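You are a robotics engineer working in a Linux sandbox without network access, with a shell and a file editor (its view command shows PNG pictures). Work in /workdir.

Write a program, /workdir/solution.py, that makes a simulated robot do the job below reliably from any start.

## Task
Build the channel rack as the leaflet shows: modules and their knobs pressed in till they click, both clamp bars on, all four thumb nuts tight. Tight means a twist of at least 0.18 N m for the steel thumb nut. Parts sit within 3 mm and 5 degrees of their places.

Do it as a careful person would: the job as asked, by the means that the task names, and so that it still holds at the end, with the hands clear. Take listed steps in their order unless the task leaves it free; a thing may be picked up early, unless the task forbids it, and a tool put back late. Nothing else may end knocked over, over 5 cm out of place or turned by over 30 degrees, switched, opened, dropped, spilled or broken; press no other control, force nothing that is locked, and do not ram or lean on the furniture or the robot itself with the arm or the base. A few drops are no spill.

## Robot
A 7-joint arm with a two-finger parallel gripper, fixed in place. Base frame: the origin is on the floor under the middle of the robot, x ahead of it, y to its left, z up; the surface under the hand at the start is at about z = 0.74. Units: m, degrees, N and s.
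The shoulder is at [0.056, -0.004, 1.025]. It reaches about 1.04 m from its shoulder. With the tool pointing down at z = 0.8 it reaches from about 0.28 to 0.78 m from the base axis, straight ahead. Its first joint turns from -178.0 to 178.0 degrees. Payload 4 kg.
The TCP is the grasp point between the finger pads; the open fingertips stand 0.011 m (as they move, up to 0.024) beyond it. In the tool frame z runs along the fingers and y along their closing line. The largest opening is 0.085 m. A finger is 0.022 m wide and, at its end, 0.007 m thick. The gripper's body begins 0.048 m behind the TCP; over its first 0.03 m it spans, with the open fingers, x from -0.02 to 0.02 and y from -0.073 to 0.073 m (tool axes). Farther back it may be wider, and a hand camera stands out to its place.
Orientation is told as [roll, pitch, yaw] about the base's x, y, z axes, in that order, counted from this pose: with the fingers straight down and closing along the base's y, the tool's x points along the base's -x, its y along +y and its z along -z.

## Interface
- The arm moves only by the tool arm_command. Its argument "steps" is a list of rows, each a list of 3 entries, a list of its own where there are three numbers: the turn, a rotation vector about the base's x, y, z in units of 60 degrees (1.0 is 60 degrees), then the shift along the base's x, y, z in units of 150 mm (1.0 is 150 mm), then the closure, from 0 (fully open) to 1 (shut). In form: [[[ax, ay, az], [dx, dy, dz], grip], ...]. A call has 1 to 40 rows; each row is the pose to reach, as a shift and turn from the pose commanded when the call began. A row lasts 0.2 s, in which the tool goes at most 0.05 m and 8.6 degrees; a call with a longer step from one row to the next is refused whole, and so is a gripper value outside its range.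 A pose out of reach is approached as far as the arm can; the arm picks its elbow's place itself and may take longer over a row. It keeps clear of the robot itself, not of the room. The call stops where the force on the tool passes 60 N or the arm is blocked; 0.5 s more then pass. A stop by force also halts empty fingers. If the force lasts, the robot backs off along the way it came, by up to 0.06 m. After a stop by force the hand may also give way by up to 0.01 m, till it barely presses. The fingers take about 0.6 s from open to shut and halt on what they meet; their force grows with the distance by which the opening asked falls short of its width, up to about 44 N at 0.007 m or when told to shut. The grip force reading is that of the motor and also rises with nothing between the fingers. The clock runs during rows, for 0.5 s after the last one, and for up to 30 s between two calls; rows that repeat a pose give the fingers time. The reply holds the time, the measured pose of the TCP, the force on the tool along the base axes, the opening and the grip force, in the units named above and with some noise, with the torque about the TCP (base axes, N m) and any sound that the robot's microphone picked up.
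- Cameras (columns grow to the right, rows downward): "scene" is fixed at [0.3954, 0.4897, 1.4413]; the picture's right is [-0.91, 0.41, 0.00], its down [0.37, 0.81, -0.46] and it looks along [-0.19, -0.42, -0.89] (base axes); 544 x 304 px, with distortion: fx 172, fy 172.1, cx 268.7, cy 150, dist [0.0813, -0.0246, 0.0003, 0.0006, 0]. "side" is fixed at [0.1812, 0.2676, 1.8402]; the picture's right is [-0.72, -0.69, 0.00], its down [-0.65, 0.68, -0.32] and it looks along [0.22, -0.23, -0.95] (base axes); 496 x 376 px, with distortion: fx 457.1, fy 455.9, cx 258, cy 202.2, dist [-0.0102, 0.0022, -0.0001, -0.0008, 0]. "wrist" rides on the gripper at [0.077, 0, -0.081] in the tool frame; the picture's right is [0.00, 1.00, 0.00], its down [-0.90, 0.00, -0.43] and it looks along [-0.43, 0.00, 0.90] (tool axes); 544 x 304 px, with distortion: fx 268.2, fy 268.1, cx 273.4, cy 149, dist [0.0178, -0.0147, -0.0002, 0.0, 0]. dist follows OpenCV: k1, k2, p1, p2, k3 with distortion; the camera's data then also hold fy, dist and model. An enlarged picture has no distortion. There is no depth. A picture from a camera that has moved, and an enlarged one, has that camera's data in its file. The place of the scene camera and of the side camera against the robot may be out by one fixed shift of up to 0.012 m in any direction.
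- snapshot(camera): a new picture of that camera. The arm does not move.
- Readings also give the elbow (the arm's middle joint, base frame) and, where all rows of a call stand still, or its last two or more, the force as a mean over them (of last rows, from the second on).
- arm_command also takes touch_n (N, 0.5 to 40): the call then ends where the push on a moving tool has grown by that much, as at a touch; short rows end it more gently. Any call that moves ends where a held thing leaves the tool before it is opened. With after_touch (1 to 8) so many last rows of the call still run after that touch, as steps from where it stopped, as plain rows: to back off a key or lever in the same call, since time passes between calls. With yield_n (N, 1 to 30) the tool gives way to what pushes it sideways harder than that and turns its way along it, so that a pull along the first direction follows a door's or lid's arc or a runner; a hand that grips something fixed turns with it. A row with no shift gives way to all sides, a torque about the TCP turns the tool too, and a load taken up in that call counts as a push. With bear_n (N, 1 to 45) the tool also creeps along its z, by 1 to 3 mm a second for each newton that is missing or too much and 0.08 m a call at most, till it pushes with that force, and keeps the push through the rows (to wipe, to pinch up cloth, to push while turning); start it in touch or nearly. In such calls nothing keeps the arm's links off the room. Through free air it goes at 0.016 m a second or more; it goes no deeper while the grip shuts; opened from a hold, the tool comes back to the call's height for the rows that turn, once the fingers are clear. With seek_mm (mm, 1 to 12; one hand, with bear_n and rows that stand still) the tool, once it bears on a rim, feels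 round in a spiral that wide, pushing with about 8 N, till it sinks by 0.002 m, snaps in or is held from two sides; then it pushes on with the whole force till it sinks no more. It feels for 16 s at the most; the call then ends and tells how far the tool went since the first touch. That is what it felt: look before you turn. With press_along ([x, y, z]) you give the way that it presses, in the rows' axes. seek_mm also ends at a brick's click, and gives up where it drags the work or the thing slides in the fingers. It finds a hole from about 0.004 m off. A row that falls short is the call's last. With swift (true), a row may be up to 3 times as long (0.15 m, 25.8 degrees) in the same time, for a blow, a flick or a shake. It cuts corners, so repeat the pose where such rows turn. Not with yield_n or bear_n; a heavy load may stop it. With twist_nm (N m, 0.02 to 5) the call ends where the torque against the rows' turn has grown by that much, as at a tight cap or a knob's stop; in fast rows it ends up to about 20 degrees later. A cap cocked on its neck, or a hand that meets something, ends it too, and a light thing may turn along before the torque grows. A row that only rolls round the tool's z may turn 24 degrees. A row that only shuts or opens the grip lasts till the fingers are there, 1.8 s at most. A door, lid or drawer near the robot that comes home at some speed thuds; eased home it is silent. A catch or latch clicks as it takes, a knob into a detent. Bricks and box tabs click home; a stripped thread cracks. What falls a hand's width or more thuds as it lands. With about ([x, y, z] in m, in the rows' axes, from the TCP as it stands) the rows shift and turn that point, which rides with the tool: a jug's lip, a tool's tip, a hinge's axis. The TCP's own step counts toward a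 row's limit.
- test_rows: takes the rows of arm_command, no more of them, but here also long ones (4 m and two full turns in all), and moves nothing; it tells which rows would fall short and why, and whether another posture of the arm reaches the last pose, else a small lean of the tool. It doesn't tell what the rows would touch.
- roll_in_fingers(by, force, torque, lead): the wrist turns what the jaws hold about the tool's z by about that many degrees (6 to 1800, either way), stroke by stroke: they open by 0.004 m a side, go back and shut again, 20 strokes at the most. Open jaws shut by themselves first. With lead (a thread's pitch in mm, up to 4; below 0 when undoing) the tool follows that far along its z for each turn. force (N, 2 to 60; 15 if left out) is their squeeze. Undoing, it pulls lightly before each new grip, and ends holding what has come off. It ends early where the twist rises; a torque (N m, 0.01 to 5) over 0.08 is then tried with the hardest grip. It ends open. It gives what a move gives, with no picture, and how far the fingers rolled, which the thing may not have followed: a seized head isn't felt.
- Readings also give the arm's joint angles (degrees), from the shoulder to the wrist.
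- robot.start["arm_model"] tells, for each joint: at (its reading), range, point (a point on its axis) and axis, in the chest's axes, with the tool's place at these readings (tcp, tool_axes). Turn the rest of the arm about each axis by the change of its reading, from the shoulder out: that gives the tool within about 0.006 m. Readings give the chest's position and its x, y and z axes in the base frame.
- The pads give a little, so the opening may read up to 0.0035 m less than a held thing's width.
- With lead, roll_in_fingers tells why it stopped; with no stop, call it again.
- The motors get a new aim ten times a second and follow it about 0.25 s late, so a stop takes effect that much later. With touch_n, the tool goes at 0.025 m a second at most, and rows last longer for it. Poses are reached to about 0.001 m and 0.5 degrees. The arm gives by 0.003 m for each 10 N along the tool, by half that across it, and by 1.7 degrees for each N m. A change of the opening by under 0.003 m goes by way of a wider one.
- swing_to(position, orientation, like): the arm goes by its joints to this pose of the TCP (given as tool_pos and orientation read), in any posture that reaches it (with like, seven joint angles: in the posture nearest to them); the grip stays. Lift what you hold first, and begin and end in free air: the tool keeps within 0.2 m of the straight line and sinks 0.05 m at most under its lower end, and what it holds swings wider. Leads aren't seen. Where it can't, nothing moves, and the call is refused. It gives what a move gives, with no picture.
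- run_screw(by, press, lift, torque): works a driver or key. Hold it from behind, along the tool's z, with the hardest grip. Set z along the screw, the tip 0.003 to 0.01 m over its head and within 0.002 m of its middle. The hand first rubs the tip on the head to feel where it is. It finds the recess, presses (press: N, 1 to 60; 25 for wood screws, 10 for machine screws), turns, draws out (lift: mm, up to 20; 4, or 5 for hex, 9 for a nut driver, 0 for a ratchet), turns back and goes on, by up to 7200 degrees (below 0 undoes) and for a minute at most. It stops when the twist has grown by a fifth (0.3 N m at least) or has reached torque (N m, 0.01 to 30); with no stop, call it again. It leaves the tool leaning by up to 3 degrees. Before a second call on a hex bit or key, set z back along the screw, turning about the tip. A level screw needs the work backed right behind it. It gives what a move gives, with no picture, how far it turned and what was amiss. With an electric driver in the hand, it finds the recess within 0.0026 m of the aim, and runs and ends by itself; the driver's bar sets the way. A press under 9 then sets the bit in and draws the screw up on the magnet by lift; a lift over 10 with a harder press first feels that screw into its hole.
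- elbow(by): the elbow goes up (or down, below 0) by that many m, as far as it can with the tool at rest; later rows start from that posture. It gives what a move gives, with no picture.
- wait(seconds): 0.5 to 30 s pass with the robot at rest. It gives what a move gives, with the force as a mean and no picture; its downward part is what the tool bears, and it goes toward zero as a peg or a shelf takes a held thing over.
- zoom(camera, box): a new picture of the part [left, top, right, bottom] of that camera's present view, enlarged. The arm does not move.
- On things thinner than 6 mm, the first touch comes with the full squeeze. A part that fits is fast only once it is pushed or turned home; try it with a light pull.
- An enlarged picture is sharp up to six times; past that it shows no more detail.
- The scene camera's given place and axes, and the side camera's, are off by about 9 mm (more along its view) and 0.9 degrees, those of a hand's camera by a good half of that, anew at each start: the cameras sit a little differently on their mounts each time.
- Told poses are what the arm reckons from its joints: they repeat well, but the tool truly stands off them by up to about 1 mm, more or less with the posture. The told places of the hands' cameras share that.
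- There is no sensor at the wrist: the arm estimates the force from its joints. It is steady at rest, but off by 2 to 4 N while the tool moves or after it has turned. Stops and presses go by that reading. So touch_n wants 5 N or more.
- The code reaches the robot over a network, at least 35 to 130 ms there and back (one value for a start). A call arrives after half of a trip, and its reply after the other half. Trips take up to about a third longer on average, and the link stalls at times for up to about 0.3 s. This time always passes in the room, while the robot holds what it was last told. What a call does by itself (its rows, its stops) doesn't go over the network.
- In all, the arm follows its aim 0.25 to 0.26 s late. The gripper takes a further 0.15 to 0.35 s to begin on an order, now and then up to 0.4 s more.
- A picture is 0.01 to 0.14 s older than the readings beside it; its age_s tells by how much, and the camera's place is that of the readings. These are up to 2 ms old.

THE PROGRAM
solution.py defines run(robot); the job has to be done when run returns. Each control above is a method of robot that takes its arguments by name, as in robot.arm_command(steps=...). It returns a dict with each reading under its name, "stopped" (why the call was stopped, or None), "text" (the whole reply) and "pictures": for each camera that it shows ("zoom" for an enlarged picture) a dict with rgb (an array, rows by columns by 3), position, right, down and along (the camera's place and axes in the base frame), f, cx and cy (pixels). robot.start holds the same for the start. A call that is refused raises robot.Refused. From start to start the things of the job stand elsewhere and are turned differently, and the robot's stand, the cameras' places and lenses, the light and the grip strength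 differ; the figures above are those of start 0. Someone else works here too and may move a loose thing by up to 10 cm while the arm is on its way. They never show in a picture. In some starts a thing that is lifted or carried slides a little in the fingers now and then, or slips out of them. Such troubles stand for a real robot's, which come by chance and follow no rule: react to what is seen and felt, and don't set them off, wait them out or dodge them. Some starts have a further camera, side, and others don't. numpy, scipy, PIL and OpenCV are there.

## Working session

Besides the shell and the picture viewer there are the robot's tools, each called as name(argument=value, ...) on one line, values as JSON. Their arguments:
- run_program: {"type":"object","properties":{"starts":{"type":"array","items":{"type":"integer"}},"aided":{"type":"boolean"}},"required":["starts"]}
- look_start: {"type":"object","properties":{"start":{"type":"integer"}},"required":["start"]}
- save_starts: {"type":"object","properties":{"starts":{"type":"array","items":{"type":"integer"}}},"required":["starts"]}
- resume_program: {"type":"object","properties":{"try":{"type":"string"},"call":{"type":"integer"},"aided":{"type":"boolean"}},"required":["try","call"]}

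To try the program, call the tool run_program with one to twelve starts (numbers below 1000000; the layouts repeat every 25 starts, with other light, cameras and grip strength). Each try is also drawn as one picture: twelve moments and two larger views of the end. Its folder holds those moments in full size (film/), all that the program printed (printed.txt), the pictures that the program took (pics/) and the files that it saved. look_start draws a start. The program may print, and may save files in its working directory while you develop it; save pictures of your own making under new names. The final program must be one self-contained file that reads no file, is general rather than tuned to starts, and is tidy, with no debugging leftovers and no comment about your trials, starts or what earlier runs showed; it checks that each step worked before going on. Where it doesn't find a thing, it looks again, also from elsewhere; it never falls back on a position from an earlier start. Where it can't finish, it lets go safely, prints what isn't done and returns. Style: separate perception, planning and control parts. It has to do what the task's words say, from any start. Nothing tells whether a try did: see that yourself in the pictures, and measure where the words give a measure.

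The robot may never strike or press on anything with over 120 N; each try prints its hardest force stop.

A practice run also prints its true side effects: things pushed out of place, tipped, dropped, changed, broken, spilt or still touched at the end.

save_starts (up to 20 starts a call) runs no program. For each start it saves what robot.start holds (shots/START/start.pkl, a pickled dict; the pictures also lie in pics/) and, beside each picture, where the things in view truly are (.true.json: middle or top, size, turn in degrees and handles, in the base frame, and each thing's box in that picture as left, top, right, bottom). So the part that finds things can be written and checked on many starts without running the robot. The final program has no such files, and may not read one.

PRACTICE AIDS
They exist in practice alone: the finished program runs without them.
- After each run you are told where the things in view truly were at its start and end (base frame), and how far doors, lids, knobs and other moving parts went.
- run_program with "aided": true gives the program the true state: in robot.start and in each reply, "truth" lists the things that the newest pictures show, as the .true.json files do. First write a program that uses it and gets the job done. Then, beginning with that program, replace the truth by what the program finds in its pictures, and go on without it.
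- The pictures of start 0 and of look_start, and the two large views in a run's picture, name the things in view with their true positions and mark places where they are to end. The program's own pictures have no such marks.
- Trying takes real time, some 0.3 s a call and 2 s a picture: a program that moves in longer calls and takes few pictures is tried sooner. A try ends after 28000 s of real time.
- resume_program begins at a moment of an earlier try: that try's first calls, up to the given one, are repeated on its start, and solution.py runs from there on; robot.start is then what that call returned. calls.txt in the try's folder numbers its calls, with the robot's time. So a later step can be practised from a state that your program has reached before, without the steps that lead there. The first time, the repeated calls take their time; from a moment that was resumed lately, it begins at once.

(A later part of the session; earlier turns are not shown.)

run_program(starts=[2,3,7,8,9,15,19,20,21,23,36,43])

```text
start 2: the program ran to its end; ended at 94 s after 62 calls; force stops 0; side effects: none; picture: runs/011_start2/film.png
truly, at the start (base frame, m): rack case middle [0.377, -0.423, 0.785], turned -134.0 degrees; clamp bar middle [0.23, -0.304, 0.761], turned -135.0 degrees; clamp bar middle [0.265, -0.34, 0.761], turned -135.0 degrees; white power module middle [0.198, -0.636, 0.781], turned -135.0 degrees; red preamp module middle [0.556, -0.231, 0.781], turned 138.0 degrees; yellow gate module middle [0.696, -0.034, 0.777], turned -136.0 degrees; blue equaliser module middle [0.552, -0.053, 0.781], turned -135.0 degrees; orange compressor module middle [0.619, -0.294, 0.781], turned -57.0 degrees; purple delay module middle [0.667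, -0.168, 0.781], turned -135.0 degrees; green output module middle [0.501, -0.105, 0.781], turned -135.0 degrees; red knob middle [0.209, -0.721, 0.753], turned -151.0 degrees; yellow knob middle [0.142, -0.691, 0.753], turned -37.0 degrees; blue knob middle [0.106, -0.6, 0.753], turned -152.0 degrees; orange knob middle [0.17, -0.803, 0.749], turned -77.0 degrees; purple knob middle [-0.123, -0.668, 0.749], turned 52.0 degrees; green knob middle [-0.049, -0.593, 0.753], turned -49.0 degrees
truly, at the end (base frame, m): rack case middle [0.377, -0.423, 0.785], turned -134.0 degrees; clamp bar middle [0.23, -0.304, 0.761], turned -135.0 degrees; clamp bar middle [0.265, -0.34, 0.761], turned -135.0 degrees; white power module middle [0.198, -0.636, 0.781], turned -135.0 degrees; red preamp module middle [0.556, -0.231, 0.781], turned 138.0 degrees; yellow gate module middle [0.696, -0.034, 0.777], turned -136.0 degrees; blue equaliser module middle [0.552, -0.053, 0.781], turned -135.0 degrees; orange compressor module middle [0.619, -0.294, 0.781], turned -57.0 degrees; purple delay module middle [0.667, -0.168, 0.781], turned -135.0 degrees; green output module middle [0.501, -0.105, 0.781], turned -135.0 degrees; red knob middle [0.209, -0.721, 0.753], turned -151.0 degrees; yellow knob middle [0.142, -0.691, 0.753], turned -37.0 degrees; blue knob middle [0.106, -0.6, 0.753], turned -152.0 degrees; orange knob middle [0.17, -0.803, 0.749], turned -77.0 degrees; purple knob middle [-0.123, -0.668, 0.749], turned 52.0 degrees; green knob middle [-0.049, -0.593, 0.753], turned -49.0 degrees
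C [-3.94 -0.33 -0.84 -5.24 -7.36  6.01] [ 377.96 -423.78  803.54    0.      0.   -133.74] 0.5583616839161375
real 91.99966311454773

start 3: the program ran to its end; ended at 96 s after 62 calls; force stops 0; side effects: none; picture: runs/011_start3/film.png
truly, at the start (base frame, m): rack case middle [0.585, -0.144, 0.785], turned -89.0 degrees; clamp bar middle [0.419, -0.15, 0.761], turned -90.0 degrees; clamp bar middle [0.469, -0.15, 0.761], turned -90.0 degrees; white power module middle [0.653, -0.428, 0.781], turned -102.0 degrees; red preamp module middle [0.49, 0.381, 0.777], turned -63.0 degrees; yellow gate module middle [0.655, 0.36, 0.777], turned -96.0 degrees; blue equaliser module middle [0.478, 0.253, 0.781], turned -90.0 degrees; orange compressor module middle [0.668, 0.124, 0.781], turned -55.0 degrees; purple delay module middle [0.64, 0.253, 0.781], turned -90.0 degrees; green output module middle [0.453, 0.118, 0.781], turned -63.0 degrees; red knob middle [0.68, -0.528, 0.753], turned 179.0 degrees; yellow knob middle [0.361, -0.553, 0.749], turned 35.0 degrees; blue knob middle [0.395, -0.606, 0.749], turned 7.0 degrees; orange knob middle [0.467, -0.659, 0.749], turned 61.0 degrees; purple knob middle [0.467, -0.487, 0.753], turned -7.0 degrees; green knob middle [0.703, -0.183, 0.749], turned -91.0 degrees
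truly, at the end (base frame, m): rack case middle [0.585, -0.144, 0.785], turned -89.0 degrees; clamp bar middle [0.419, -0.15, 0.761], turned -90.0 degrees; clamp bar middle [0.469, -0.15, 0.761], turned -90.0 degrees; white power module middle [0.653, -0.428, 0.781], turned -102.0 degrees; red preamp module middle [0.49, 0.381, 0.777], turned -63.0 degrees; yellow gate module middle [0.655, 0.36, 0.777], turned -96.0 degrees; blue equaliser module middle [0.478, 0.253, 0.781], turned -90.0 degrees; orange compressor module middle [0.668, 0.124, 0.781], turned -55.0 degrees; purple delay module middle [0.64, 0.253, 0.781], turned -90.0 degrees; green output module middle [0.453, 0.118, 0.781], turned -63.0 degrees; red knob middle [0.68, -0.528, 0.753], turned 179.0 degrees; yellow knob middle [0.361, -0.553, 0.749], turned 35.0 degrees; blue knob middle [0.395, -0.606, 0.749], turned 7.0 degrees; orange knob middle [0.467, -0.659, 0.749], turned 61.0 degrees; purple knob middle [0.467, -0.487, 0.753], turned -7.0 degrees; green knob middle [0.703, -0.183, 0.749], turned -91.0 degrees
C [  0.21  -3.55  -7.94 -12.5   -2.71   1.8 ] [ 585.21 -144.3   802.75    0.      0.    -88.91] 0.6489783978836219
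real 103.07378458976746

start 7: the program ran to its end; ended at 88 s after 62 calls; force stops 0; side effects: none; picture: runs/011_start7/film.png
truly, at the start (base frame, m): rack case middle [0.429, -0.425, 0.785], turned -138.0 degrees; clamp bar middle [0.296, -0.296, 0.761], turned -135.0 degrees; clamp bar middle [0.332, -0.332, 0.761], turned -135.0 degrees; white power module middle [0.122, -0.515, 0.781], turned -48.0 degrees; red preamp module middle [0.476, -0.151, 0.781], turned 47.0 degrees; yellow gate module middle [0.714, -0.209, 0.781], turned -101.0 degrees; blue equaliser module middle [0.62, -0.059, 0.781], turned -133.0 degrees; orange compressor module middle [0.638, -0.276, 0.781], turned -133.0 degrees; purple delay module middle [0.813, -0.07, 0.777], turned 119.0 degrees; green output module middle [0.57, -0.112, 0.781], turned -133.0 degrees; red knob middle [0.255, -0.541, 0.749], turned -41.0 degrees; yellow knob middle [-0.028, -0.557, 0.749], turned 66.0 degrees; blue knob middle [0.064, -0.733, 0.749], turned 61.0 degrees; orange knob middle [0.307, -0.672, 0.753], turned 20.0 degrees; purple knob middle [0.163, -0.57, 0.753], turned 141.0 degrees; green knob middle [0.073, -0.665, 0.753], turned -60.0 degrees
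truly, at the end (base frame, m): rack case middle [0.429, -0.425, 0.785], turned -138.0 degrees; clamp bar middle [0.296, -0.296, 0.761], turned -135.0 degrees; clamp bar middle [0.332, -0.332, 0.761], turned -135.0 degrees; white power module middle [0.122, -0.515, 0.781], turned -48.0 degrees; red preamp module middle [0.476, -0.151, 0.781], turned 47.0 degrees; yellow gate module middle [0.714, -0.209, 0.781], turned -101.0 degrees; blue equaliser module middle [0.62, -0.059, 0.781], turned -133.0 degrees; orange compressor module middle [0.638, -0.276, 0.781], turned -133.0 degrees; purple delay module middle [0.813, -0.07, 0.777], turned 119.0 degrees; green output module middle [0.57, -0.112, 0.781], turned -133.0 degrees; red knob middle [0.255, -0.541, 0.749], turned -41.0 degrees; yellow knob middle [-0.028, -0.557, 0.749], turned 66.0 degrees; blue knob middle [0.064, -0.733, 0.749], turned 61.0 degrees; orange knob middle [0.307, -0.672, 0.753], turned 20.0 degrees; purple knob middle [0.163, -0.57, 0.753], turned 141.0 degrees; green knob middle [0.073, -0.665, 0.753], turned -60.0 degrees
C [ 0.9  -3.63 -0.91 -0.81 -2.41 -7.83] [ 429.47 -426.22  802.71    0.      0.   -137.58] 0.36557056348715145
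real 95.15035796165466

start 8: the program ran to its end; ended at 97 s after 62 calls; force stops 0; side effects: none; picture: runs/011_start8/film.png
truly, at the start (base frame, m): rack case middle [0.512, 0.039, 0.785], turned -85.0 degrees; clamp bar middle [0.319, 0.05, 0.761], turned -90.0 degrees; clamp bar middle [0.369, 0.05, 0.761], turned -90.0 degrees; white power module middle [0.457, -0.337, 0.781], turned -175.0 degrees; red preamp module middle [0.384, 0.294, 0.781], turned -88.0 degrees; yellow gate module middle [0.562, 0.379, 0.781], turned 97.0 degrees; blue equaliser module middle [0.379, 0.44, 0.781], turned -88.0 degrees; orange compressor module middle [0.545, 0.299, 0.781], turned -88.0 degrees; purple delay module middle [0.552, 0.561, 0.777], turned 99.0 degrees; green output module middle [0.381, 0.367, 0.781], turned -88.0 degrees; red knob middle [0.592, -0.198, 0.753], turned 172.0 degrees; yellow knob middle [0.268, -0.236, 0.749], turned 9.0 degrees; blue knob middle [0.263, -0.3, 0.749], turned 147.0 degrees; orange knob middle [0.436, -0.238, 0.753], turned -112.0 degrees; purple knob middle [0.267, -0.121, 0.749], turned -4.0 degrees; green knob middle [0.396, -0.245, 0.753], turned -2.0 degrees
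truly, at the end (base frame, m): rack case middle [0.512, 0.039, 0.785], turned -85.0 degrees; clamp bar middle [0.319, 0.05, 0.761], turned -90.0 degrees; clamp bar middle [0.369, 0.05, 0.761], turned -90.0 degrees; white power module middle [0.457, -0.337, 0.781], turned -175.0 degrees; red preamp module middle [0.384, 0.294, 0.781], turned -88.0 degrees; yellow gate module middle [0.562, 0.379, 0.781], turned 97.0 degrees; blue equaliser module middle [0.379, 0.44, 0.781], turned -88.0 degrees; orange compressor module middle [0.545, 0.299, 0.781], turned -88.0 degrees; purple delay module middle [0.552, 0.561, 0.777], turned 99.0 degrees; green output module middle [0.381, 0.367, 0.781], turned -88.0 degrees; red knob middle [0.592, -0.198, 0.753], turned 172.0 degrees; yellow knob middle [0.268, -0.236, 0.749], turned 9.0 degrees; blue knob middle [0.263, -0.3, 0.749], turned 147.0 degrees; orange knob middle [0.436, -0.238, 0.753], turned -112.0 degrees; purple knob middle [0.267, -0.121, 0.749], turned -4.0 degrees; green knob middle [0.396, -0.245, 0.753], turned -2.0 degrees
C [-5.67  3.23  0.08 -0.6   1.    6.04] [510.05  39.92 803.45   0.     0.   -85.35] 0.6159876949300617
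real 97.83628749847412

start 9: the program ran to its end; ended at 94 s after 62 calls; force stops 0; side effects: none; picture: runs/011_start9/film.png
truly, at the start (base frame, m): rack case middle [0.349, -0.428, 0.785], turned -136.0 degrees; clamp bar middle [0.221, -0.305, 0.761], turned -135.0 degrees; clamp bar middle [0.257, -0.34, 0.761], turned -135.0 degrees; white power module middle [0.152, -0.585, 0.781], turned -119.0 degrees; red preamp module middle [0.449, -0.156, 0.781], turned -135.0 degrees; yellow gate module middle [0.615, -0.219, 0.781], turned -135.0 degrees; blue equaliser module middle [0.551, -0.084, 0.781], turned -179.0 degrees; orange compressor module middle [0.564, -0.271, 0.781], turned -135.0 degrees; purple delay module middle [0.667, -0.168, 0.781], turned -135.0 degrees; green output module middle [0.695, -0.083, 0.777], turned 49.0 degrees; red knob middle [0.065, -0.379, 0.749], turned -21.0 degrees; yellow knob middle [0.39, -0.552, 0.749], turned -168.0 degrees; blue knob middle [0.189, -0.785, 0.749], turned -70.0 degrees; orange knob middle [0.106, -0.345, 0.749], turned -94.0 degrees; purple knob middle [0.032, -0.587, 0.753], turned 148.0 degrees; green knob middle [0.181, -0.871, 0.749], turned -153.0 degrees
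truly, at the end (base frame, m): rack case middle [0.349, -0.428, 0.785], turned -136.0 degrees; clamp bar middle [0.221, -0.305, 0.761], turned -135.0 degrees; clamp bar middle [0.257, -0.34, 0.761], turned -135.0 degrees; white power module middle [0.152, -0.585, 0.781], turned -119.0 degrees; red preamp module middle [0.449, -0.156, 0.781], turned -135.0 degrees; yellow gate module middle [0.615, -0.219, 0.781], turned -135.0 degrees; blue equaliser module middle [0.551, -0.084, 0.781], turned -179.0 degrees; orange compressor module middle [0.564, -0.271, 0.781], turned -135.0 degrees; purple delay module middle [0.667, -0.168, 0.781], turned -135.0 degrees; green output module middle [0.695, -0.083, 0.777], turned 49.0 degrees; red knob middle [0.065, -0.379, 0.749], turned -21.0 degrees; yellow knob middle [0.39, -0.552, 0.749], turned -168.0 degrees; blue knob middle [0.189, -0.785, 0.749], turned -70.0 degrees; orange knob middle [0.106, -0.345, 0.749], turned -94.0 degrees; purple knob middle [0.032, -0.587, 0.753], turned 148.0 degrees; green knob middle [0.181, -0.871, 0.749], turned -153.0 degrees
C [-2.08 -0.87  4.81 -0.42  0.94  1.68] [ 348.75 -427.64  802.13    0.      0.   -136.29] 0.5055257074917423
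real 93.12968397140503

start 15: the program ran to its end; ended at 98 s after 62 calls; force stops 0; side effects: none; picture: runs/011_start15/film.png
truly, at the start (base frame, m): rack case middle [0.338, -0.428, 0.785], turned -135.0 degrees; clamp bar middle [0.238, -0.287, 0.761], turned -135.0 degrees; clamp bar middle [0.273, -0.323, 0.761], turned -135.0 degrees; white power module middle [0.198, -0.636, 0.781], turned -135.0 degrees; red preamp module middle [0.449, -0.156, 0.781], turned -135.0 degrees; yellow gate module middle [0.668, -0.002, 0.777], turned 26.0 degrees; blue equaliser module middle [0.553, -0.035, 0.781], turned 30.0 degrees; orange compressor module middle [0.568, -0.233, 0.781], turned 107.0 degrees; purple delay module middle [0.638, -0.156, 0.781], turned 48.0 degrees; green output module middle [0.501, -0.105, 0.781], turned -135.0 degrees; red knob middle [-0.075, -0.683, 0.749], turned -47.0 degrees; yellow knob middle [0.104, -0.578, 0.753], turned -136.0 degrees; blue knob middle [0.282, -0.765, 0.749], turned -46.0 degrees; orange knob middle [0.031, -0.413, 0.749], turned 34.0 degrees; purple knob middle [0.158, -0.689, 0.753], turned 25.0 degrees; green knob middle [0.334, -0.575, 0.749], turned -40.0 degrees
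truly, at the end (base frame, m): rack case middle [0.338, -0.428, 0.785], turned -135.0 degrees; clamp bar middle [0.238, -0.287, 0.761], turned -135.0 degrees; clamp bar middle [0.273, -0.323, 0.761], turned -135.0 degrees; white power module middle [0.198, -0.636, 0.781], turned -135.0 degrees; red preamp module middle [0.449, -0.156, 0.781], turned -135.0 degrees; yellow gate module middle [0.668, -0.002, 0.777], turned 26.0 degrees; blue equaliser module middle [0.553, -0.035, 0.781], turned 30.0 degrees; orange compressor module middle [0.568, -0.233, 0.781], turned 107.0 degrees; purple delay module middle [0.638, -0.156, 0.781], turned 48.0 degrees; green output module middle [0.501, -0.105, 0.781], turned -135.0 degrees; red knob middle [-0.075, -0.683, 0.749], turned -47.0 degrees; yellow knob middle [0.104, -0.578, 0.753], turned -136.0 degrees; blue knob middle [0.282, -0.765, 0.749], turned -46.0 degrees; orange knob middle [0.031, -0.413, 0.749], turned 34.0 degrees; purple knob middle [0.158, -0.689, 0.753], turned 25.0 degrees; green knob middle [0.334, -0.575, 0.749], turned -40.0 degrees
C [3.5  0.36 2.34 3.63 2.71 2.8 ] [ 337.51 -428.47  802.97    0.      0.   -134.57] 0.5073753877034322
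real 96.40339660644531

start 19: the program crashed; ended at 94 s after 57 calls; force stops 0; side effects: none; picture: runs/011_start19/film.png
truly, at the start (base frame, m): rack case middle [0.44, 0.214, 0.785], turned -87.0 degrees; clamp bar middle [0.269, 0.2, 0.761], turned -90.0 degrees; clamp bar middle [0.319, 0.2, 0.761], turned -90.0 degrees; white power module middle [0.616, -0.098, 0.779], turned 61.0 degrees; red preamp module middle [0.328, 0.457, 0.781], turned -90.0 degrees; yellow gate module middle [0.441, 0.723, 0.777], turned 125.0 degrees; blue equaliser module middle [0.291, 0.693, 0.777], turned 92.0 degrees; orange compressor module middle [0.469, 0.506, 0.781], turned 143.0 degrees; purple delay module middle [0.49, 0.603, 0.781], turned -90.0 degrees; green output module middle [0.328, 0.53, 0.781], turned -90.0 degrees; red knob middle [0.407, -0.297, 0.749], turned 26.0 degrees; yellow knob middle [0.355, -0.295, 0.749], turned 29.0 degrees; blue knob middle [0.455, -0.031, 0.753], turned -123.0 degrees; orange knob middle [0.513, -0.227, 0.753], turned -45.0 degrees; purple knob middle [0.406, -0.124, 0.753], turned -177.0 degrees; green knob middle [0.357, -0.132, 0.753], turned 82.0 degrees
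truly, at the end (base frame, m): rack case middle [0.44, 0.214, 0.785], turned -87.0 degrees; clamp bar middle [0.269, 0.2, 0.761], turned -90.0 degrees; clamp bar middle [0.319, 0.2, 0.761], turned -90.0 degrees; white power module middle [0.616, -0.098, 0.779], turned 61.0 degrees; red preamp module middle [0.328, 0.457, 0.781], turned -90.0 degrees; yellow gate module middle [0.441, 0.723, 0.777], turned 125.0 degrees; blue equaliser module middle [0.291, 0.693, 0.777], turned 92.0 degrees; orange compressor module middle [0.469, 0.506, 0.781], turned 143.0 degrees; purple delay module middle [0.49, 0.603, 0.781], turned -90.0 degrees; green output module middle [0.328, 0.53, 0.781], turned -90.0 degrees; red knob middle [0.407, -0.297, 0.749], turned 26.0 degrees; yellow knob middle [0.355, -0.295, 0.749], turned 29.0 degrees; blue knob middle [0.455, -0.031, 0.753], turned -123.0 degrees; orange knob middle [0.513, -0.227, 0.753], turned -45.0 degrees; purple knob middle [0.406, -0.124, 0.753], turned -177.0 degrees; green knob middle [0.357, -0.132, 0.753], turned 82.0 degrees
C [-2.32 -3.05 11.32  2.08  0.4  -8.63] [439.6  213.75 802.67   0.     0.   -87.39] 0.49055506420303013
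Traceback (most recent call last):
  File "solution.py", line 694, in run
    if go(P,.45,[back,(back+K.azimuth(P))/2,K.azimuth(P)],[0,10,-10,20,30,40]):
       ~~^^^^^^^^^^^^^^^^^^^^^^^^^^^^^^^^^^^^^^^^^^^^^^^^^^^^^^^^^^^^^^^^^^^^^
  File "solution.py", line 669, in go
    arm.swing(T,q); arm.rest(); return True
    ~~~~~~~~~^^^^^
  File "solution.py", line 620, in swing
    self.read(self.robot.swing_to(position=goal[:3, 3].tolist(), orientation=angles.tolist(), like=joints.tolist()))
              ~~~~~~~~~~~~~~~~~~~^^^^^^^^^^^^^^^^^^^^^^^^^^^^^^^^^^^^^^^^^^^^^^^^^^^^^^^^^^^^^^^^^^^^^^^^^^^^^^^^^^
Refused: it found no way there; nothing moved

start 20: the program ran to its end; ended at 94 s after 62 calls; force stops 0; side effects: none; picture: runs/011_start20/film.png
truly, at the start (base frame, m): rack case middle [0.647, -0.113, 0.785], turned -96.0 degrees; clamp bar middle [0.419, -0.1, 0.761], turned -90.0 degrees; clamp bar middle [0.469, -0.1, 0.761], turned -90.0 degrees; white power module middle [0.64, -0.36, 0.781], turned -90.0 degrees; red preamp module middle [0.473, 0.148, 0.781], turned -91.0 degrees; yellow gate module middle [0.635, 0.219, 0.781], turned -91.0 degrees; blue equaliser module middle [0.456, 0.39, 0.777], turned 80.0 degrees; orange compressor module middle [0.634, 0.147, 0.781], turned -91.0 degrees; purple delay module middle [0.636, 0.292, 0.781], turned -91.0 degrees; green output module middle [0.459, 0.268, 0.781], turned -63.0 degrees; red knob middle [0.363, -0.49, 0.749], turned 168.0 degrees; yellow knob middle [0.525, -0.126, 0.749], turned -123.0 degrees; blue knob middle [0.416, -0.595, 0.749], turned -132.0 degrees; orange knob middle [0.703, -0.494, 0.753], turned -144.0 degrees; purple knob middle [0.578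, -0.531, 0.753], turned -156.0 degrees; green knob middle [0.583, -0.412, 0.753], turned -4.0 degrees
truly, at the end (base frame, m): rack case middle [0.647, -0.113, 0.785], turned -96.0 degrees; clamp bar middle [0.419, -0.1, 0.761], turned -90.0 degrees; clamp bar middle [0.469, -0.1, 0.761], turned -90.0 degrees; white power module middle [0.64, -0.36, 0.781], turned -90.0 degrees; red preamp module middle [0.473, 0.148, 0.781], turned -91.0 degrees; yellow gate module middle [0.635, 0.219, 0.781], turned -91.0 degrees; blue equaliser module middle [0.456, 0.39, 0.777], turned 80.0 degrees; orange compressor module middle [0.634, 0.147, 0.781], turned -91.0 degrees; purple delay module middle [0.636, 0.292, 0.781], turned -91.0 degrees; green output module middle [0.459, 0.268, 0.781], turned -63.0 degrees; red knob middle [0.363, -0.49, 0.749], turned 168.0 degrees; yellow knob middle [0.525, -0.126, 0.749], turned -123.0 degrees; blue knob middle [0.416, -0.595, 0.749], turned -132.0 degrees; orange knob middle [0.703, -0.494, 0.753], turned -144.0 degrees; purple knob middle [0.578, -0.531, 0.753], turned -156.0 degrees; green knob middle [0.583, -0.412, 0.753], turned -4.0 degrees
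C [ 1.96  5.6   1.81 -4.6  -4.28  4.7 ] [ 647.37 -113.41  802.64    0.      0.    -95.99] 0.4006559277809967
real 96.17868041992188

start 21: the program crashed; ended at 83 s after 47 calls; force stops 0; side effects: none; picture: runs/011_start21/film.png
truly, at the start (base frame, m): rack case middle [0.383, -0.306, 0.785], turned -135.0 degrees; clamp bar middle [0.256, -0.206, 0.761], turned -135.0 degrees; clamp bar middle [0.291, -0.241, 0.761], turned -135.0 degrees; white power module middle [0.225, -0.608, 0.781], turned 119.0 degrees; red preamp module middle [0.484, -0.05, 0.781], turned -135.0 degrees; yellow gate module middle [0.651, -0.113, 0.781], turned -135.0 degrees; blue equaliser module middle [0.713, 0.138, 0.777], turned 120.0 degrees; orange compressor module middle [0.771, 0.01, 0.777], turned -142.0 degrees; purple delay module middle [0.609, -0.179, 0.781], turned -157.0 degrees; green output module middle [0.536, 0.001, 0.781], turned -135.0 degrees; red knob middle [0.284, -0.751, 0.749], turned 26.0 degrees; yellow knob middle [0.174, -0.693, 0.753], turned 28.0 degrees; blue knob middle [0.059, -0.686, 0.749], turned -142.0 degrees; orange knob middle [0.094, -0.294, 0.749], turned 9.0 degrees; purple knob middle [-0.094, -0.575, 0.749], turned 97.0 degrees; green knob middle [0.157, -0.465, 0.753], turned 101.0 degrees
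truly, at the end (base frame, m): rack case middle [0.383, -0.306, 0.785], turned -135.0 degrees; clamp bar middle [0.256, -0.206, 0.761], turned -135.0 degrees; clamp bar middle [0.291, -0.241, 0.761], turned -135.0 degrees; white power module middle [0.225, -0.608, 0.781], turned 119.0 degrees; red preamp module middle [0.484, -0.05, 0.781], turned -135.0 degrees; yellow gate module middle [0.651, -0.113, 0.781], turned -135.0 degrees; blue equaliser module middle [0.713, 0.138, 0.777], turned 120.0 degrees; orange compressor module middle [0.771, 0.01, 0.777], turned -142.0 degrees; purple delay module middle [0.609, -0.179, 0.781], turned -157.0 degrees; green output module middle [0.536, 0.001, 0.781], turned -135.0 degrees; red knob middle [0.284, -0.751, 0.749], turned 26.0 degrees; yellow knob middle [0.174, -0.693, 0.753], turned 28.0 degrees; blue knob middle [0.059, -0.686, 0.749], turned -142.0 degrees; orange knob middle [0.094, -0.294, 0.749], turned 9.0 degrees; purple knob middle [-0.094, -0.575, 0.749], turned 97.0 degrees; green knob middle [0.157, -0.465, 0.753], turned 101.0 degrees
C [ 2.59  2.21  5.74 -4.06 -9.03  0.01] [ 381.91 -307.15  802.02    0.      0.   -135.27] 0.5919222135594451
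Traceback (most recent call last):
  File "solution.py", line 694, in run
    if go(P,.45,[back,(back+K.azimuth(P))/2,K.azimuth(P)],[0,10,-10,20,30,40]):
       ~~^^^^^^^^^^^^^^^^^^^^^^^^^^^^^^^^^^^^^^^^^^^^^^^^^^^^^^^^^^^^^^^^^^^^^
  File "solution.py", line 669, in go
    arm.swing(T,q); arm.rest(); return True
    ~~~~~~~~~^^^^^
  File "solution.py", line 620, in swing
    self.read(self.robot.swing_to(position=goal[:3, 3].tolist(), orientation=angles.tolist(), like=joints.tolist()))
              ~~~~~~~~~~~~~~~~~~~^^^^^^^^^^^^^^^^^^^^^^^^^^^^^^^^^^^^^^^^^^^^^^^^^^^^^^^^^^^^^^^^^^^^^^^^^^^^^^^^^^
Refused: it found no way there; nothing moved

start 23: the program ran to its end; ended at 100 s after 62 calls; force stops 0; side effects: none; picture: runs/011_start23/film.png
truly, at the start (base frame, m): rack case middle [0.641, -0.082, 0.785], turned -90.0 degrees; clamp bar middle [0.469, -0.1, 0.761], turned -90.0 degrees; clamp bar middle [0.519, -0.1, 0.761], turned -90.0 degrees; white power module middle [0.768, -0.194, 0.777], turned 3.0 degrees; red preamp module middle [0.528, 0.157, 0.781], turned -90.0 degrees; yellow gate module middle [0.503, 0.448, 0.777], turned 84.0 degrees; blue equaliser module middle [0.512, 0.313, 0.781], turned 104.0 degrees; orange compressor module middle [0.727, 0.159, 0.781], turned -100.0 degrees; purple delay module middle [0.69, 0.303, 0.781], turned -90.0 degrees; green output module middle [0.528, 0.23, 0.781], turned -90.0 degrees; red knob middle [0.424, -0.524, 0.749], turned 139.0 degrees; yellow knob middle [0.7, -0.528, 0.753], turned -158.0 degrees; blue knob middle [0.608, -0.43, 0.753], turned -59.0 degrees; orange knob middle [0.73, -0.59, 0.749], turned 58.0 degrees; purple knob middle [0.561, -0.428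, 0.753], turned -28.0 degrees; green knob middle [0.856, -0.369, 0.749], turned 98.0 degrees
truly, at the end (base frame, m): rack case middle [0.641, -0.082, 0.785], turned -90.0 degrees; clamp bar middle [0.469, -0.1, 0.761], turned -90.0 degrees; clamp bar middle [0.519, -0.1, 0.761], turned -90.0 degrees; white power module middle [0.768, -0.194, 0.777], turned 3.0 degrees; red preamp module middle [0.528, 0.157, 0.781], turned -90.0 degrees; yellow gate module middle [0.503, 0.448, 0.777], turned 84.0 degrees; blue equaliser module middle [0.512, 0.313, 0.781], turned 104.0 degrees; orange compressor module middle [0.727, 0.159, 0.781], turned -100.0 degrees; purple delay module middle [0.69, 0.303, 0.781], turned -90.0 degrees; green output module middle [0.528, 0.23, 0.781], turned -90.0 degrees; red knob middle [0.424, -0.524, 0.749], turned 139.0 degrees; yellow knob middle [0.7, -0.528, 0.753], turned -158.0 degrees; blue knob middle [0.608, -0.43, 0.753], turned -59.0 degrees; orange knob middle [0.73, -0.59, 0.749], turned 58.0 degrees; purple knob middle [0.561, -0.428, 0.753], turned -28.0 degrees; green knob middle [0.856, -0.369, 0.749], turned 98.0 degrees
C [ 6.32  0.82  2.25 -4.23  1.79  5.54] [641.28 -82.41 802.21   0.     0.   -90.16] 0.4921096517745637
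real 102.43821811676025

start 36: the program ran to its end; ended at 96 s after 62 calls; force stops 0; side effects: none; picture: runs/011_start36/film.png
truly, at the start (base frame, m): rack case middle [0.514, -0.105, 0.785], turned -96.0 degrees; clamp bar middle [0.334, -0.107, 0.761], turned -91.0 degrees; clamp bar middle [0.384, -0.108, 0.761], turned -91.0 degrees; white power module middle [0.54, -0.36, 0.781], turned -90.0 degrees; red preamp module middle [0.378, 0.157, 0.781], turned -90.0 degrees; yellow gate module middle [0.584, 0.253, 0.781], turned -119.0 degrees; blue equaliser module middle [0.548, 0.412, 0.777], turned 83.0 degrees; orange compressor module middle [0.54, 0.157, 0.781], turned -90.0 degrees; purple delay module middle [0.346, 0.405, 0.777], turned 60.0 degrees; green output module middle [0.395, 0.278, 0.781], turned -64.0 degrees; red knob middle [0.658, -0.329, 0.749], turned -48.0 degrees; yellow knob middle [0.444, -0.365, 0.753], turned -11.0 degrees; blue knob middle [0.273, -0.182, 0.749], turned 140.0 degrees; orange knob middle [0.332, -0.421, 0.753], turned -118.0 degrees; purple knob middle [0.32, -0.592, 0.749], turned 126.0 degrees; green knob middle [0.432, -0.528, 0.753], turned -88.0 degrees
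truly, at the end (base frame, m): rack case middle [0.514, -0.105, 0.785], turned -96.0 degrees; clamp bar middle [0.334, -0.107, 0.761], turned -91.0 degrees; clamp bar middle [0.384, -0.108, 0.761], turned -91.0 degrees; white power module middle [0.54, -0.36, 0.781], turned -90.0 degrees; red preamp module middle [0.378, 0.157, 0.781], turned -90.0 degrees; yellow gate module middle [0.584, 0.253, 0.781], turned -119.0 degrees; blue equaliser module middle [0.548, 0.412, 0.777], turned 83.0 degrees; orange compressor module middle [0.54, 0.157, 0.781], turned -90.0 degrees; purple delay module middle [0.346, 0.405, 0.777], turned 60.0 degrees; green output module middle [0.395, 0.278, 0.781], turned -64.0 degrees; red knob middle [0.658, -0.329, 0.749], turned -48.0 degrees; yellow knob middle [0.444, -0.365, 0.753], turned -11.0 degrees; blue knob middle [0.273, -0.182, 0.749], turned 140.0 degrees; orange knob middle [0.332, -0.421, 0.753], turned -118.0 degrees; purple knob middle [0.32, -0.592, 0.749], turned 126.0 degrees; green knob middle [0.432, -0.528, 0.753], turned -88.0 degrees
C [  1.26   0.09   6.07   0.93 -11.63   9.27] [ 514.1  -105.61  802.54    0.      0.    -95.79] 0.7379864465843503
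real 83.52514910697937

start 43: the program ran to its end; ended at 94 s after 62 calls; force stops 0; side effects: none; picture: runs/011_start43/film.png
truly, at the start (base frame, m): rack case middle [0.591, -0.008, 0.785], turned -88.0 degrees; clamp bar middle [0.424, 0.001, 0.761], turned -89.0 degrees; clamp bar middle [0.474, 0.002, 0.761], turned -89.0 degrees; white power module middle [0.758, -0.435, 0.777], turned 3.0 degrees; red preamp module middle [0.478, 0.257, 0.781], turned -90.0 degrees; yellow gate module middle [0.64, 0.273, 0.781], turned -2.0 degrees; blue equaliser module middle [0.478, 0.403, 0.781], turned -90.0 degrees; orange compressor module middle [0.614, 0.526, 0.777], turned 60.0 degrees; purple delay module middle [0.64, 0.403, 0.781], turned -90.0 degrees; green output module middle [0.478, 0.33, 0.781], turned -90.0 degrees; red knob middle [0.481, -0.476, 0.749], turned 27.0 degrees; yellow knob middle [0.368, -0.114, 0.749], turned 60.0 degrees; blue knob middle [0.752, -0.335, 0.749], turned 162.0 degrees; orange knob middle [0.617, -0.36, 0.753], turned 29.0 degrees; purple knob middle [0.564, -0.236, 0.753], turned -56.0 degrees; green knob middle [0.485, -0.227, 0.753], turned 42.0 degrees
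truly, at the end (base frame, m): rack case middle [0.591, -0.008, 0.785], turned -88.0 degrees; clamp bar middle [0.424, 0.001, 0.761], turned -89.0 degrees; clamp bar middle [0.474, 0.002, 0.761], turned -89.0 degrees; white power module middle [0.758, -0.435, 0.777], turned 3.0 degrees; red preamp module middle [0.478, 0.257, 0.781], turned -90.0 degrees; yellow gate module middle [0.64, 0.273, 0.781], turned -2.0 degrees; blue equaliser module middle [0.478, 0.403, 0.781], turned -90.0 degrees; orange compressor module middle [0.614, 0.526, 0.777], turned 60.0 degrees; purple delay module middle [0.64, 0.403, 0.781], turned -90.0 degrees; green output module middle [0.478, 0.33, 0.781], turned -90.0 degrees; red knob middle [0.481, -0.476, 0.749], turned 27.0 degrees; yellow knob middle [0.368, -0.114, 0.749], turned 60.0 degrees; blue knob middle [0.752, -0.335, 0.749], turned 162.0 degrees; orange knob middle [0.617, -0.36, 0.753], turned 29.0 degrees; purple knob middle [0.564, -0.236, 0.753], turned -56.0 degrees; green knob middle [0.485, -0.227, 0.753], turned 42.0 degrees
C [ 1.87 -3.01 -1.91  6.06  1.09 -0.2 ] [590.25  -8.23 802.92   0.     0.   -88.4 ] 0.5123248921297779
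real 93.83518743515015
```

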